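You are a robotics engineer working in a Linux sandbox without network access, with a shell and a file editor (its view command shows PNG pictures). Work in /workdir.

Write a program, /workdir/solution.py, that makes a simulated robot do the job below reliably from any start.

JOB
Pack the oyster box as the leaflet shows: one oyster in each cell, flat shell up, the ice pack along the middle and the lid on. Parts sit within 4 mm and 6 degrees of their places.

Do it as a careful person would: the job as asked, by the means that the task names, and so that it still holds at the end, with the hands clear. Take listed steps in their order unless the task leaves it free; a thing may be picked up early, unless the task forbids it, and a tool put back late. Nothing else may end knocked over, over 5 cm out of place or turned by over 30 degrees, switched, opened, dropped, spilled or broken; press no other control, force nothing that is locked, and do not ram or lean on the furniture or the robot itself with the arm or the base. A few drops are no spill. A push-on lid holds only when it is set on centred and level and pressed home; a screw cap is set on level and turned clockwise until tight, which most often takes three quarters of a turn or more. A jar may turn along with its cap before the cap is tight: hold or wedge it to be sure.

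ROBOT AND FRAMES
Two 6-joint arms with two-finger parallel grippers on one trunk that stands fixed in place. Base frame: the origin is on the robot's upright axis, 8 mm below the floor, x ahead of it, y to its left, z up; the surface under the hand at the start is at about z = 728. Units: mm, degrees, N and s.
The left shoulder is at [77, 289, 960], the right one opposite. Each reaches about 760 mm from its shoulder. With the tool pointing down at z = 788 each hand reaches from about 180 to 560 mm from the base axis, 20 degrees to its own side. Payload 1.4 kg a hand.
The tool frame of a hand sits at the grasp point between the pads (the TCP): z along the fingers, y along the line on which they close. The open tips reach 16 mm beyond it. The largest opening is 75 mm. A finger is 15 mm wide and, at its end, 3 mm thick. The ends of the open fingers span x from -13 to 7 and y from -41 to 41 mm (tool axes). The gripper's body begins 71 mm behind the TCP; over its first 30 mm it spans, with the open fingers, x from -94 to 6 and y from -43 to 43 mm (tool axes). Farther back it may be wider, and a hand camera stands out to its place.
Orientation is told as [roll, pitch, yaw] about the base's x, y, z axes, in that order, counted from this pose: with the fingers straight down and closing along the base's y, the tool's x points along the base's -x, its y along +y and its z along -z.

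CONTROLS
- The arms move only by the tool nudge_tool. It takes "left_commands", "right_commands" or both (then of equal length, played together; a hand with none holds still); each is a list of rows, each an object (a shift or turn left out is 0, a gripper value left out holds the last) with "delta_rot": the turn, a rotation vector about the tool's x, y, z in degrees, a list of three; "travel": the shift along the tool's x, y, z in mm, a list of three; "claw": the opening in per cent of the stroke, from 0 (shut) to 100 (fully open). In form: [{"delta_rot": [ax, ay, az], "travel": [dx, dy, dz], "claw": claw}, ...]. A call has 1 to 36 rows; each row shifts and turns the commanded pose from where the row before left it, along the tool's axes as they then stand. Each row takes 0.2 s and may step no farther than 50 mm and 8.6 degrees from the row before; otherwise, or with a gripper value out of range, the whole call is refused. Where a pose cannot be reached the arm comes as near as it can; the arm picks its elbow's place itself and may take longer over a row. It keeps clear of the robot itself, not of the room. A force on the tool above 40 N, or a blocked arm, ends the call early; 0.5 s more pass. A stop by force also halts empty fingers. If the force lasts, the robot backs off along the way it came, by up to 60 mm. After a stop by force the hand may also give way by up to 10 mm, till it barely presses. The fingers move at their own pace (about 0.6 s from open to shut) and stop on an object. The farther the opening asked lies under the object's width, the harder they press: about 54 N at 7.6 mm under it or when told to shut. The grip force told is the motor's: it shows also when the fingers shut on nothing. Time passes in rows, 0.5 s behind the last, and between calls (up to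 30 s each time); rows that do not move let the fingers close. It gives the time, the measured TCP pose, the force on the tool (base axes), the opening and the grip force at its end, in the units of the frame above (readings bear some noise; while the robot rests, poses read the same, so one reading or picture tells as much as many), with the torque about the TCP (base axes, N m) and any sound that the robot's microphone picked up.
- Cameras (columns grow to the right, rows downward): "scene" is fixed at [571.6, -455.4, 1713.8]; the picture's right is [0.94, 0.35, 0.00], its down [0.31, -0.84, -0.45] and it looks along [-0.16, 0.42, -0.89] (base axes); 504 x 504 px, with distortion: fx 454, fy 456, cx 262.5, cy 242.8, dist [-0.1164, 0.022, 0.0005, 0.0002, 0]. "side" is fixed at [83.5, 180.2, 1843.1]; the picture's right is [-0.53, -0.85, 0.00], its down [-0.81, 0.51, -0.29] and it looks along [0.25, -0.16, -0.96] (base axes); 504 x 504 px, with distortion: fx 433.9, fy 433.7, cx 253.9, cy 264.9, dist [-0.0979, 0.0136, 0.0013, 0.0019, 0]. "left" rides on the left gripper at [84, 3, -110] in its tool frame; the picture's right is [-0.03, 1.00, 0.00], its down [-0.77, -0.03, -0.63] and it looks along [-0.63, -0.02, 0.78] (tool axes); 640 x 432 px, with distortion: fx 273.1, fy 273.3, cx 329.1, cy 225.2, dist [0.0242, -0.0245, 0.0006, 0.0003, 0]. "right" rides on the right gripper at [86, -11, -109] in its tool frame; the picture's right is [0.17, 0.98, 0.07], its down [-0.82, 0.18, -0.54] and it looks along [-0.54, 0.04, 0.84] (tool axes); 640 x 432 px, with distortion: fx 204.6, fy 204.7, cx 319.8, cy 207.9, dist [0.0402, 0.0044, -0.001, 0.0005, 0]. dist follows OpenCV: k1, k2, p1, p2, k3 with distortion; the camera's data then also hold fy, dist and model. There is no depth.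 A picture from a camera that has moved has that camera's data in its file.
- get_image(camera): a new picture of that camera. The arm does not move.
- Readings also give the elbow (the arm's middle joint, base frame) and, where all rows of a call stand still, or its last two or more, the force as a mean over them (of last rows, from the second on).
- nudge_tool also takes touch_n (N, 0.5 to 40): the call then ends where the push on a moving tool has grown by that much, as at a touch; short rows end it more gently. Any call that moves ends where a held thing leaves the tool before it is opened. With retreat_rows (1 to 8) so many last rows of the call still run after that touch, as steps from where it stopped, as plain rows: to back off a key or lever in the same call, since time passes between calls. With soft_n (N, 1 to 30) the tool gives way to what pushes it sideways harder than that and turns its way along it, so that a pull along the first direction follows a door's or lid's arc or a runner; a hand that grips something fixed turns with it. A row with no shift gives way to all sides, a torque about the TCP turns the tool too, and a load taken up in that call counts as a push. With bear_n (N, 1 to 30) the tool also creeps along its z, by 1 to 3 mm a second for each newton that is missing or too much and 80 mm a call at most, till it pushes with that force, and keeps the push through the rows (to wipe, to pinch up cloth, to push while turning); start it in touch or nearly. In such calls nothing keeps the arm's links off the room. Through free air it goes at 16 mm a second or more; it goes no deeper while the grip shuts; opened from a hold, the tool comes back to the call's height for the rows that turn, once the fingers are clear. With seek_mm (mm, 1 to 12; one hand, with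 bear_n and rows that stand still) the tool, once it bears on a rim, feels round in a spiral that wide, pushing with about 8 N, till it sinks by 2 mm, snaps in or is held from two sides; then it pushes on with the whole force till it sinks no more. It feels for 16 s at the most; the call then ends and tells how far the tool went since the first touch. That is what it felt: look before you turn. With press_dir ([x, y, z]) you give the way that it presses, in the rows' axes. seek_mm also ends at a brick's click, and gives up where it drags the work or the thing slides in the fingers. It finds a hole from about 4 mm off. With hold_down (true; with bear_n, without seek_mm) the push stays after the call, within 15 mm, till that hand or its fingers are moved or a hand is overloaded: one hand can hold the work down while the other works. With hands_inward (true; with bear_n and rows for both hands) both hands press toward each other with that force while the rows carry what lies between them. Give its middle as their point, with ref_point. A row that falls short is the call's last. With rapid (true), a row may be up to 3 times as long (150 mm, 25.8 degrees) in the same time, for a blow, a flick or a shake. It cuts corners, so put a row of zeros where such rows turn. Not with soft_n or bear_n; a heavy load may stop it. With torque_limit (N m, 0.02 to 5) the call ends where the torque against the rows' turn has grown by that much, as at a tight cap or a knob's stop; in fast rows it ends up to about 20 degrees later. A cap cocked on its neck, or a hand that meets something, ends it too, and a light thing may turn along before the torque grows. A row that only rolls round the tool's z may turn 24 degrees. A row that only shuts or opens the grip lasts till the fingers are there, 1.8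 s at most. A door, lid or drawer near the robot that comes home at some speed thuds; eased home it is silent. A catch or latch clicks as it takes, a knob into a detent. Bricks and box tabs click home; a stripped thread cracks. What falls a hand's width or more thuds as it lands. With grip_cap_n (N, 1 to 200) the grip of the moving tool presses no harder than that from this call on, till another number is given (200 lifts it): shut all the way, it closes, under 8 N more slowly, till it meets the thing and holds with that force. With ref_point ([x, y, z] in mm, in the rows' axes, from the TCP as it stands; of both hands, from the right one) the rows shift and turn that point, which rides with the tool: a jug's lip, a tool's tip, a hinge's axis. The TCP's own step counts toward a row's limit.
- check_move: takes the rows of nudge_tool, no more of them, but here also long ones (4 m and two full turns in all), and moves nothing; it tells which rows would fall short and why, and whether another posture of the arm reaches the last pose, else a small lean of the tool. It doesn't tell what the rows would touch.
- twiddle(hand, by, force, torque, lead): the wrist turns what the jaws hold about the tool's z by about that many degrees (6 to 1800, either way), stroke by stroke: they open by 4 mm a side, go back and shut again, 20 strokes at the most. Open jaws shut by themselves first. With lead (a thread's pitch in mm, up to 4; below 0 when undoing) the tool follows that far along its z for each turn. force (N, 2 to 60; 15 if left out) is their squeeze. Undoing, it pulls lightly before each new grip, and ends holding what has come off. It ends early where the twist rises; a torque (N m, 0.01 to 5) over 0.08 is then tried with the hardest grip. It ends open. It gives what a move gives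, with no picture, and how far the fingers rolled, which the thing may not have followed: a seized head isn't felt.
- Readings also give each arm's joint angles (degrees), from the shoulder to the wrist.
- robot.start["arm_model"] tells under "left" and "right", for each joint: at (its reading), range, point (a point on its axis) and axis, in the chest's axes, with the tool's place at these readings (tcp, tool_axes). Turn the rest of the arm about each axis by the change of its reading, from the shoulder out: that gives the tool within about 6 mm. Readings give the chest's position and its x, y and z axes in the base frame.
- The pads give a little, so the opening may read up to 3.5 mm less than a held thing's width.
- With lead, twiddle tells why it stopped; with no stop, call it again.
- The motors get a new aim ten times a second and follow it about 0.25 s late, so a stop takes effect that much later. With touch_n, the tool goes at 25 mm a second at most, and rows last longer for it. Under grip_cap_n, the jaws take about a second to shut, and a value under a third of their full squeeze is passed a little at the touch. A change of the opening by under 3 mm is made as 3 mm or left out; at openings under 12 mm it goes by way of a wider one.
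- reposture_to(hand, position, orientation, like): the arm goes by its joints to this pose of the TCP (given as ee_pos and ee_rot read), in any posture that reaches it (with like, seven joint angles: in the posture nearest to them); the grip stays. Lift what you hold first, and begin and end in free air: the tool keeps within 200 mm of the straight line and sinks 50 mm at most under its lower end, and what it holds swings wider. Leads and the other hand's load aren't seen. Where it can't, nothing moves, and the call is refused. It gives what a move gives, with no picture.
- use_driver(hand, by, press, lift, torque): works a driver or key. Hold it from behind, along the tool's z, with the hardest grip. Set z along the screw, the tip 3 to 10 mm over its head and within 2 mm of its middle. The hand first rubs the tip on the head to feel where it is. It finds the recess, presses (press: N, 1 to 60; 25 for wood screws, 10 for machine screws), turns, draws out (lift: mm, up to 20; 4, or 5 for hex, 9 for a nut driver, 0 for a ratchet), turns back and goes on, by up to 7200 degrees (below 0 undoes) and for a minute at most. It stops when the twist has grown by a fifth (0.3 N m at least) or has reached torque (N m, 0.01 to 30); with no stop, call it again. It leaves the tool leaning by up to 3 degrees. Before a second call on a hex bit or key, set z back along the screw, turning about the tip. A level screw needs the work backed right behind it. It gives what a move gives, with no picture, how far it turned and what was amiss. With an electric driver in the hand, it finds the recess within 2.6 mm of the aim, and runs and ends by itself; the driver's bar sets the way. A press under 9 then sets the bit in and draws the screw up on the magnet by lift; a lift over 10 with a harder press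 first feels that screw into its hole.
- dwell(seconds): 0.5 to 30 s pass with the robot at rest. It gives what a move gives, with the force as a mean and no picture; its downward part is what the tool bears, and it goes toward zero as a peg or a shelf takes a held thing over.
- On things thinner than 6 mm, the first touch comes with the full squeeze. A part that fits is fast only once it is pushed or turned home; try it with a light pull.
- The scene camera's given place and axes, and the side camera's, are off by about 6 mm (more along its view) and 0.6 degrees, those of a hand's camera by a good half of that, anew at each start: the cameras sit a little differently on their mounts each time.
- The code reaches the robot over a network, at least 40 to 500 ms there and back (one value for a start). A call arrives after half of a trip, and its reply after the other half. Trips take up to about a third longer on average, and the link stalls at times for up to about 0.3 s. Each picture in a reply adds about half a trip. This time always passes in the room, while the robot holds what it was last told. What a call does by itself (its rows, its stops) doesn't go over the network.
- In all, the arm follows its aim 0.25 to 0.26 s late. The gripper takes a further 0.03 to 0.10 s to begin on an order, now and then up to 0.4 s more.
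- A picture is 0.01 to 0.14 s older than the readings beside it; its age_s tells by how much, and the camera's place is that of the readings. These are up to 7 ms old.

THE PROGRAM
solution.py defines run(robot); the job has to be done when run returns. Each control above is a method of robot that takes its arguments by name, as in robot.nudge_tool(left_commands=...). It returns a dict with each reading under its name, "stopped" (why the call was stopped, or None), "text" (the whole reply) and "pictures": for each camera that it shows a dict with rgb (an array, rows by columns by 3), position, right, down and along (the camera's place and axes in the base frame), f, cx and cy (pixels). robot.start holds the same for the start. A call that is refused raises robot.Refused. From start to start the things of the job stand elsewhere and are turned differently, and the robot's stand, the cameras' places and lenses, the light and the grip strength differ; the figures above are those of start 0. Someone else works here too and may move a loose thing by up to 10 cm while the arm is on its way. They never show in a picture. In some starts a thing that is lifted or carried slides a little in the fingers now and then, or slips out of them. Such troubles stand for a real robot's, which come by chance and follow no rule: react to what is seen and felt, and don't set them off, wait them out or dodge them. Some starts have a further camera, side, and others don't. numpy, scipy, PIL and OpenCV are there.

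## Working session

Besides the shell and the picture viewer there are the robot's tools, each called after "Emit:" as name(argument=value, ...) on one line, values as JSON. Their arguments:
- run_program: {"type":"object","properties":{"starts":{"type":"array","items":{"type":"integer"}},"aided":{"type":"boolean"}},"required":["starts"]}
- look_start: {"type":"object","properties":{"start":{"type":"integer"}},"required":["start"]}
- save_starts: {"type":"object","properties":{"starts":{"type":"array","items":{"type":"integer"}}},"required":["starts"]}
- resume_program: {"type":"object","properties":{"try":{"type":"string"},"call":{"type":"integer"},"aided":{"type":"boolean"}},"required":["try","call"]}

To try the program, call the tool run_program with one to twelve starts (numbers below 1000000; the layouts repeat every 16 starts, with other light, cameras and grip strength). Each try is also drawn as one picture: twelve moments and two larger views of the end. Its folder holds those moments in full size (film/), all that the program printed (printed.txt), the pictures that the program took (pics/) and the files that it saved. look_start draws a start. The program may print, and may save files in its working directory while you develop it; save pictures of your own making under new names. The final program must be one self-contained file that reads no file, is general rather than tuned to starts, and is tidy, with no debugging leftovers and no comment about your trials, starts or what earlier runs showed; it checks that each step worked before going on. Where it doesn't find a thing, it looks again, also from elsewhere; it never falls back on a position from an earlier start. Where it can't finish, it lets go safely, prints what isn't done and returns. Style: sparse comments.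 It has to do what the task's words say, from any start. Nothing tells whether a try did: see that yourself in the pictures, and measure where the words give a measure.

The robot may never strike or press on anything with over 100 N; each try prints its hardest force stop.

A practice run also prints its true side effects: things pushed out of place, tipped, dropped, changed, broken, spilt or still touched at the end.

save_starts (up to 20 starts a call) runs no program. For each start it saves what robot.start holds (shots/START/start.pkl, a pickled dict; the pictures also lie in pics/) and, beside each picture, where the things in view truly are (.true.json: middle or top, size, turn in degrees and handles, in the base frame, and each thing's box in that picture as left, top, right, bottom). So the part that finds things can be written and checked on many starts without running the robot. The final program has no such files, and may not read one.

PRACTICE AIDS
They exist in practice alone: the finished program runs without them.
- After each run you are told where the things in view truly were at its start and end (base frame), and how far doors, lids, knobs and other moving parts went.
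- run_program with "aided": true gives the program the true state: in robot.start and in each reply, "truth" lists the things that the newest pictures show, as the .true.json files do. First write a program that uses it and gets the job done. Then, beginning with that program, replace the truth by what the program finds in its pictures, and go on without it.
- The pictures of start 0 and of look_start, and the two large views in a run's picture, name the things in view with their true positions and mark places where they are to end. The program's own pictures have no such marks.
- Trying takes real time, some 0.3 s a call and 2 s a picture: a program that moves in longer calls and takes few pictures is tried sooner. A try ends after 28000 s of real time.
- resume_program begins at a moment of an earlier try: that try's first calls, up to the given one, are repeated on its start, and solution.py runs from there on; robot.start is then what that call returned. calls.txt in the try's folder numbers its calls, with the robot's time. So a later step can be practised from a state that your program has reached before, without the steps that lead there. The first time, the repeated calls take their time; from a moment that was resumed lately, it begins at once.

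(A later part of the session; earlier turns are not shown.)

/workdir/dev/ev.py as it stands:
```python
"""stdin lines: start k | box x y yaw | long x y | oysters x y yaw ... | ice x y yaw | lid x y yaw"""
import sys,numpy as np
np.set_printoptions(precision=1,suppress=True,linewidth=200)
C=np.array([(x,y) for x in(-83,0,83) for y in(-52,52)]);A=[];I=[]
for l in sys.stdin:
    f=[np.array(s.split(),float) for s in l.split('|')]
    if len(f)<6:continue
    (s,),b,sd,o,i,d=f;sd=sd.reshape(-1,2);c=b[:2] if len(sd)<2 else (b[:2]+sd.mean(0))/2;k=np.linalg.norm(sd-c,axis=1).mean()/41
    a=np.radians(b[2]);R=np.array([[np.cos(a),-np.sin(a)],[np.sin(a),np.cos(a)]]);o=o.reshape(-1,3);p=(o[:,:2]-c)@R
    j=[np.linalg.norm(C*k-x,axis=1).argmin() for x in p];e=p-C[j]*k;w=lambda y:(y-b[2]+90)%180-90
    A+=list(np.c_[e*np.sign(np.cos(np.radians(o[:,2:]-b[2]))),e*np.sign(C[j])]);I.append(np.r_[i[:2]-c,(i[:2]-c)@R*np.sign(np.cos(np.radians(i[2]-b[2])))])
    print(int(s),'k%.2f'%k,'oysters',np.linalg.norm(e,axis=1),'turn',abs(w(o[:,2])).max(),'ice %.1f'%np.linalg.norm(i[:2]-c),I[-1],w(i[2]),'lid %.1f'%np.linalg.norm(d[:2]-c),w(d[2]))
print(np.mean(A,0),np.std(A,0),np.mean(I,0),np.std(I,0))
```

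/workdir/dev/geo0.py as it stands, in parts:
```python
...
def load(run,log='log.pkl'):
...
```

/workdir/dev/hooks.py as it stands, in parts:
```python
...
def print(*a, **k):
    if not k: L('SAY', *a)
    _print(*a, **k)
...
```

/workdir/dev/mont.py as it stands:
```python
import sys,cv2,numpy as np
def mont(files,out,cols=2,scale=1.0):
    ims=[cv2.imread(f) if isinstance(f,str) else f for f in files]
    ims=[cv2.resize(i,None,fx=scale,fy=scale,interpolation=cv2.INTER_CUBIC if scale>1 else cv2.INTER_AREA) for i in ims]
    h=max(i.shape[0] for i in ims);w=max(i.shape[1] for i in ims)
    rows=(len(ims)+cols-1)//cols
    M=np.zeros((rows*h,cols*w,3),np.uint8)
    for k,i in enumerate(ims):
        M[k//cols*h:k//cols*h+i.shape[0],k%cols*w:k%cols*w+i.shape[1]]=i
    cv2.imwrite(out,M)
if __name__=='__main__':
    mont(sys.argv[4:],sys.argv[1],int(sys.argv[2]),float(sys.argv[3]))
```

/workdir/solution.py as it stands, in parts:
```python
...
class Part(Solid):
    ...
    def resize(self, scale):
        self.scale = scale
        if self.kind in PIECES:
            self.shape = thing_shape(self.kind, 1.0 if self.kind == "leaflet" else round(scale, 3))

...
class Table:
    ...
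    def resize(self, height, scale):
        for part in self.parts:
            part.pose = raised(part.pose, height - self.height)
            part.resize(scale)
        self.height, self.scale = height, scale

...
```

```bash
cd /workdir/dev; python3 ev.py <<'E'
138|458 57 -14.3|420 66 495 47|521 -9 165 445 8 167 371 29 167 395 124 164 470 103 168 544 83 165|456 58 166|457 56 166
139|450 76 -98.4|457 117 444 35|501 70 -98 398 83 -98 488 -15 -97 408 168 -98 385 0 -98 517 151 -99|449 75 -98|451 76 81
140|355 244 -87|353 283 357 205|400 326 93 305 242 93 309 163 93 407 167 93 404 247 92 300 320 94|355 244 93|355 244 92
141|318 241 9|280 235 356 248|404 207 10 248 180 8 311 291 9 325 194 10 233 278 9|318 241 -171|319 241 -171
142|443 106 -140|411 78 476 133|475 64 40 411 11 40 343 90 40 409 146 43 473 201 40 542 122 41|443 106 -140|443 106 -140
143|321 238 -166|283 228 359 247|309 287 14 409 210 15 256 171 14 332 189 13 386 305 15 232 267 14|321 237 14|321 238 -166
144|390 97 166|430 86 349 107|457 25 165 378 47 165 295 66 166 322 170 166|389 96 166|389 98 166
145|445 109 167|487 99 403 118|542 142 -12 517 33 -14 432 53 -16 458 161 -14 373 182 -13 348 75 -13|444 111 -13|446 110 167
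146|413 126 -92|412 85 415 166|462 42 -92 363 128 -93 465 203 -92 463 125 -92 364 209 -92 360 46 -91|414 124 -92|413 125 88
147|346 258 -166|307 248 385 268|358 209 -166 412 327 -167 437 229 -164 255 288 -165 279 190 -165 332 307 -165|343 256 -166|346 257 -166
148|476 141 -6|435 145 517 137|562 183 -6 552 82 -7 400 200 -6 480 193 -6 388 98 -9|474 143 174|475 140 -6
149|345 319 98|339 357 350 281|392 325 -82 287 389 -81 382 402 -80 297 311 -82 308 236 -81 404 250 -82|344 319 99|345 320 98
E
grep -h -o "yellow gift tin[^;]*" ../runs/*start10/* ../runs/*start26/* 2>/dev/null | head -3
python3 - <<'E'
import glob,json
for s in list(range(10,128,16))+[x for x in range(1000,1080) if x%16==10]:
    for f in glob.glob(f'/workdir/shots/{s}/pics/*.true.json')+glob.glob(f'/workdir/shots/{s}/*.true.json'):
        t=json.load(open(f)); t=t if isinstance(t,list) else next(v for v in t.values() if isinstance(v,list))
        for o in t:
            if 'tin' in str(o.get('name','')): print(s,o)
E
for s in 141 144 148 147; do echo $s; ls ../runs/053_start$s/pics | grep png | tail -16 | tr '\n' ' '; echo; done
```

```text
138 k0.94 oysters [1.3 1.4 1.3 1.1 1.3 2.6] turn 2.3000000000000114 ice 2.2 [-1.8  1.2  2.  -0.8] 0.30000000000001137 lid 1.1 0.30000000000001137
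139 k1.01 oysters [2.2 0.7 2.1 2.7 1.  2.4] turn 1.4000000000000057 ice 1.6 [-1.2 -1.   1.2 -1.1] 0.4000000000000057 lid 0.8 -0.6000000000000227
140 k0.95 oysters [0.6 0.8 0.9 1.7 0.6 1.4] turn 1.0 ice 0.0 [ 0.  0. -0. -0.] 0.0 lid 0.0 -1.0
141 k0.94 oysters [2.2 0.9 1.6 1.2 0.7] turn 1.0 ice 0.2 [ 0.  -0.2  0.   0.2] 0.0 lid 1.0 0.0
142 k1.04 oysters [3.  2.2 1.8 1.2 2.2 3. ] turn 3.0 ice 0.4 [-0.2  0.2  0.  -0.4] 0.0 lid 0.4 0.0
143 k0.96 oysters [1.  1.6 0.6 1.2 0.2 0.2] turn 1.0 ice 0.8 [ 0.  -0.8 -0.2 -0.7] 0.0 lid 0.2 0.0
144 k1.02 oysters [2.1 2.1 0.4 2. ] turn 1.0 ice 1.1 [-0.8 -0.8  0.5  0.9] 0.0 lid 1.5 0.0
145 k1.05 oysters [0.4 3.  2.6 1.2 0.8 0.3] turn 3.0 ice 2.5 [-1.   2.2 -1.5  2. ] 0.0 lid 1.6 0.0
146 k0.99 oysters [0.2 1.2 3.9 1.9 0.9 1.1] turn 1.0 ice 1.9 [ 0.8 -1.8  1.7  0.8] 0.0 lid 0.8 0.0
147 k0.98 oysters [0.7 0.8 0.9 0.5 1.3 1.7] turn 2.0 ice 3.6 [-3.  -2.   3.4  1.2] 0.0 lid 1.0 0.0
148 k1.00 oysters [2.7 2.2 2.2 1.5 0.5] turn 3.0 ice 2.8 [-2.   2.   2.2 -1.8] 0.0 lid 1.4 0.0
149 k0.94 oysters [1.2 1.3 0.8 1.3 1.  1.2] turn 2.0 ice 0.8 [-0.8  0.   0.1  0.7] 1.0 lid 1.0 0.0
[-0.  -0.  -0.3 -0.3] [1.  1.3 0.8 1.3] [-0.8 -0.1  0.8  0.1] [1.  1.3 1.3 1. ]
141
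477_right.png 481_left.png 482_right.png 487_left.png 488_right.png 492_left.png 496_right.png 500_left.png 502_left.png 509_left.png 512_left.png 513_right.png 515_left.png 516_right.png 526_left.png 527_right.png 
144
578_left.png 581_right.png 582_left.png 587_right.png 588_left.png 591_right.png 594_left.png 596_left.png 598_left.png 606_left.png 609_left.png 610_right.png 612_left.png 613_right.png 624_left.png 625_right.png 
148
575_right.png 580_left.png 581_right.png 586_left.png 587_right.png 590_left.png 594_right.png 597_left.png 599_left.png 605_left.png 607_left.png 608_right.png 610_left.png 611_right.png 620_left.png 621_right.png 
147
409_right.png 412_left.png 413_right.png 418_left.png 419_right.png 422_left.png 425_right.png 429_left.png 431_left.png 437_left.png 440_left.png 441_right.png 443_left.png 444_right.png 453_left.png 454_right.png 
```

```bash
cd /workdir/dev; python3 - <<'E'
import cv2,glob
from mont import mont
I=[]
for r,n in [('141','492_left'),('144','591_right'),('148','590_left'),('141','496_right'),('144','594_left'),('148','594_right')]:
    i=cv2.imread(f'/workdir/runs/053_start{r}/pics/{n}.png');cv2.putText(i,f'{r} {n}',(5,420),0,1,(0,255,255),2);I.append(i)
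mont(I,'/workdir/v/a.png',3,0.9)
I=[]
for r in range(138,150):
    i=cv2.imread(sorted(glob.glob(f'/workdir/runs/053_start{r}/film/*.png'))[-1]);cv2.putText(i,str(r),(5,28),0,1,(0,255,255),2);I.append(i)
mont(I,'/workdir/v/b.png',4,0.75)
E
cmp ../solution.py ../runs/053_start149/solution.py && echo "final file is the tested one"
```

```text
final file is the tested one
```

View /workdir/v/a.png

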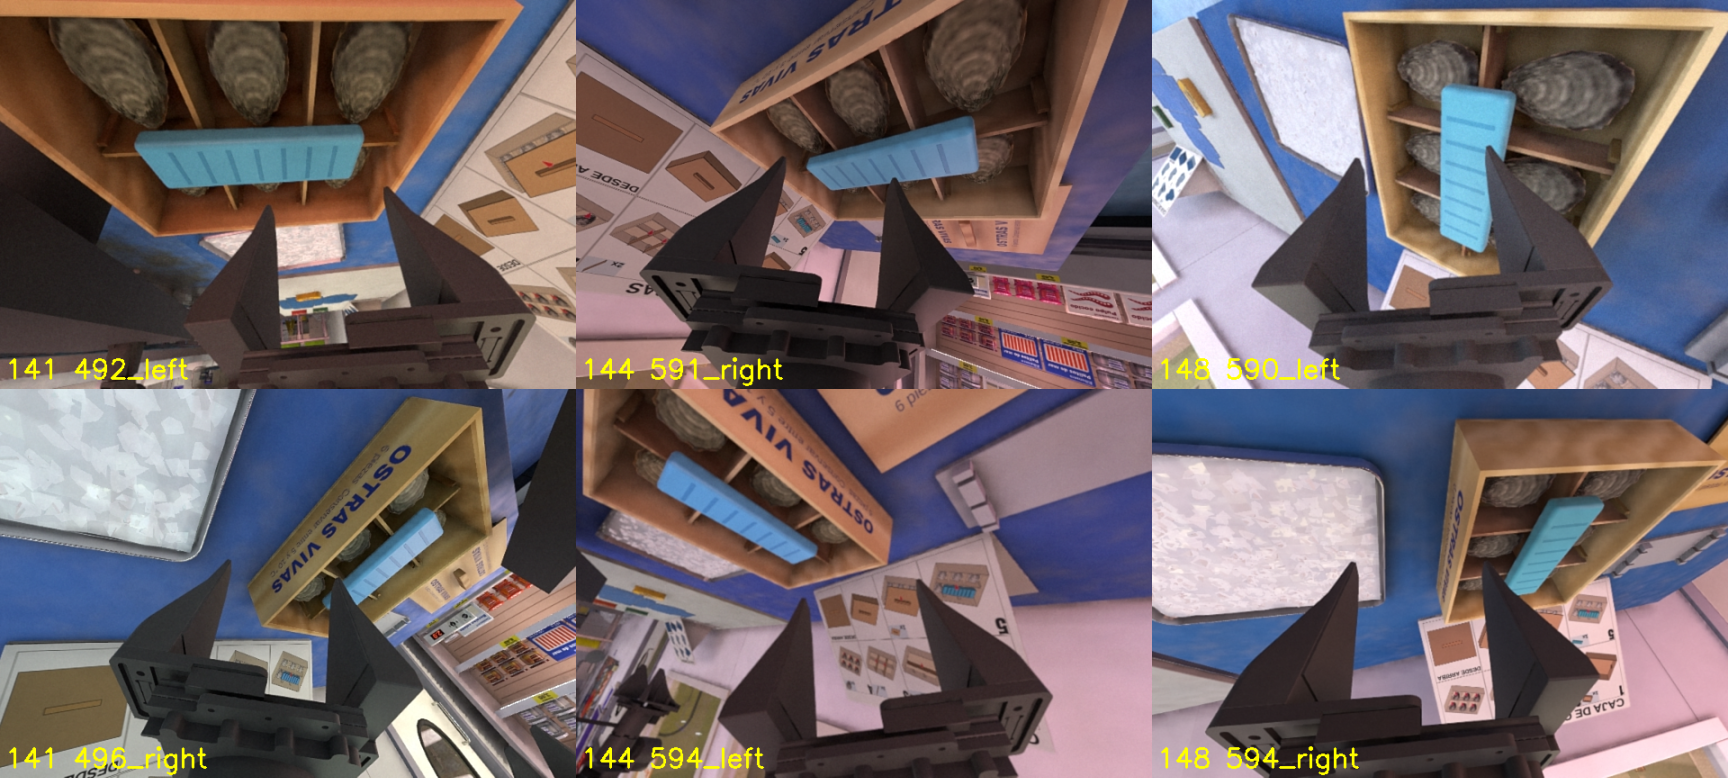

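View /workdir/v/b.png

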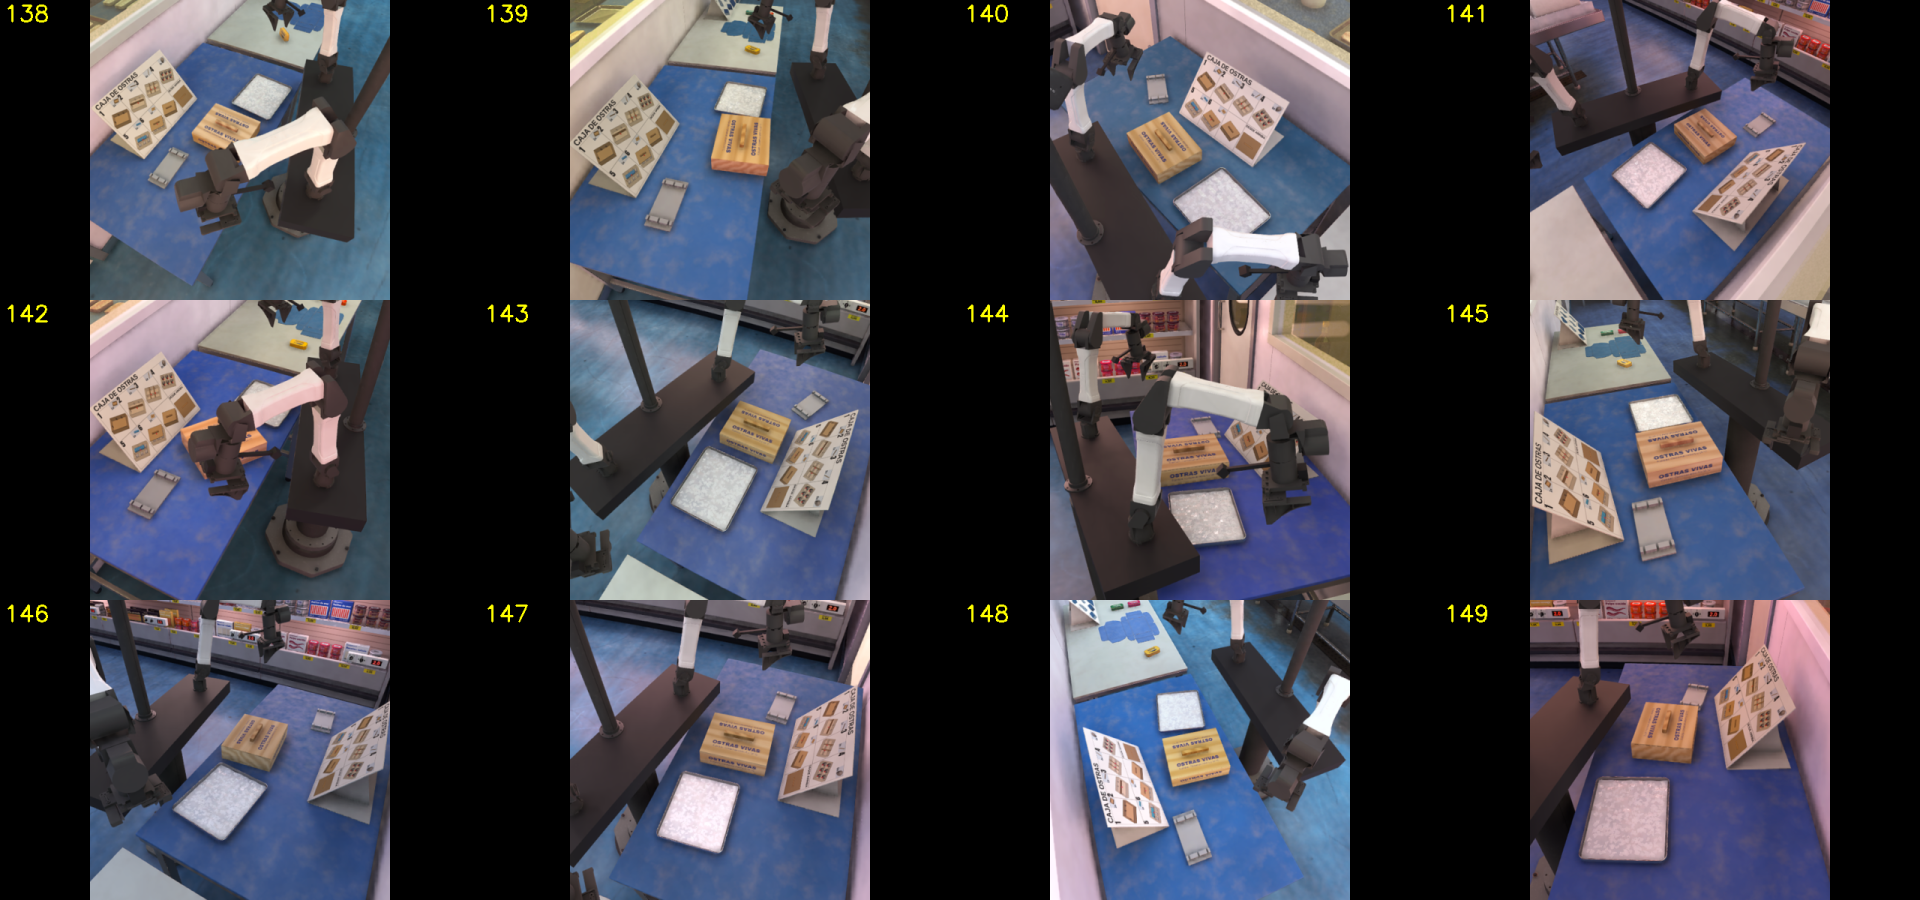

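```bash
cd /workdir/dev; python3 - <<'E'
import cv2,glob,numpy as np
F=sorted(glob.glob('/workdir/runs/053_start138/film/*.png'))
cv2.imwrite('/workdir/v/a.png',np.hstack([cv2.resize(cv2.imread(f)[:200,260:520],None,fx=2.2,fy=2.2) for f in (F[0],F[-1])]))
E
cmp ../solution.py ../runs/053_start149/solution.py && echo "final file is the tested one"; grep -c "Trying" ../runs/053_start*/printed.txt; grep -l "left the tool" ../runs/05[23]_start*/printed.txt
```

```text
final file is the tested one
../runs/053_start138/printed.txt:3
../runs/053_start139/printed.txt:1
../runs/053_start140/printed.txt:1
../runs/053_start141/printed.txt:0
../runs/053_start142/printed.txt:1
../runs/053_start143/printed.txt:1
../runs/053_start144/printed.txt:0
../runs/053_start145/printed.txt:0
../runs/053_start146/printed.txt:1
../runs/053_start147/printed.txt:0
../runs/053_start148/printed.txt:1
../runs/053_start149/printed.txt:1
../runs/052_start132/printed.txt
../runs/052_start133/printed.txt
../runs/052_start135/printed.txt
../runs/053_start138/printed.txt
```

View /workdir/v/a.png

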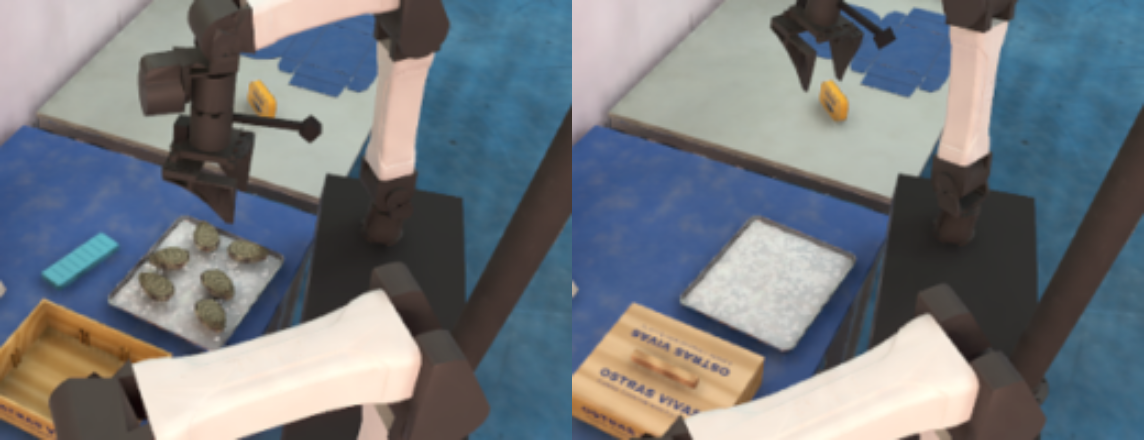

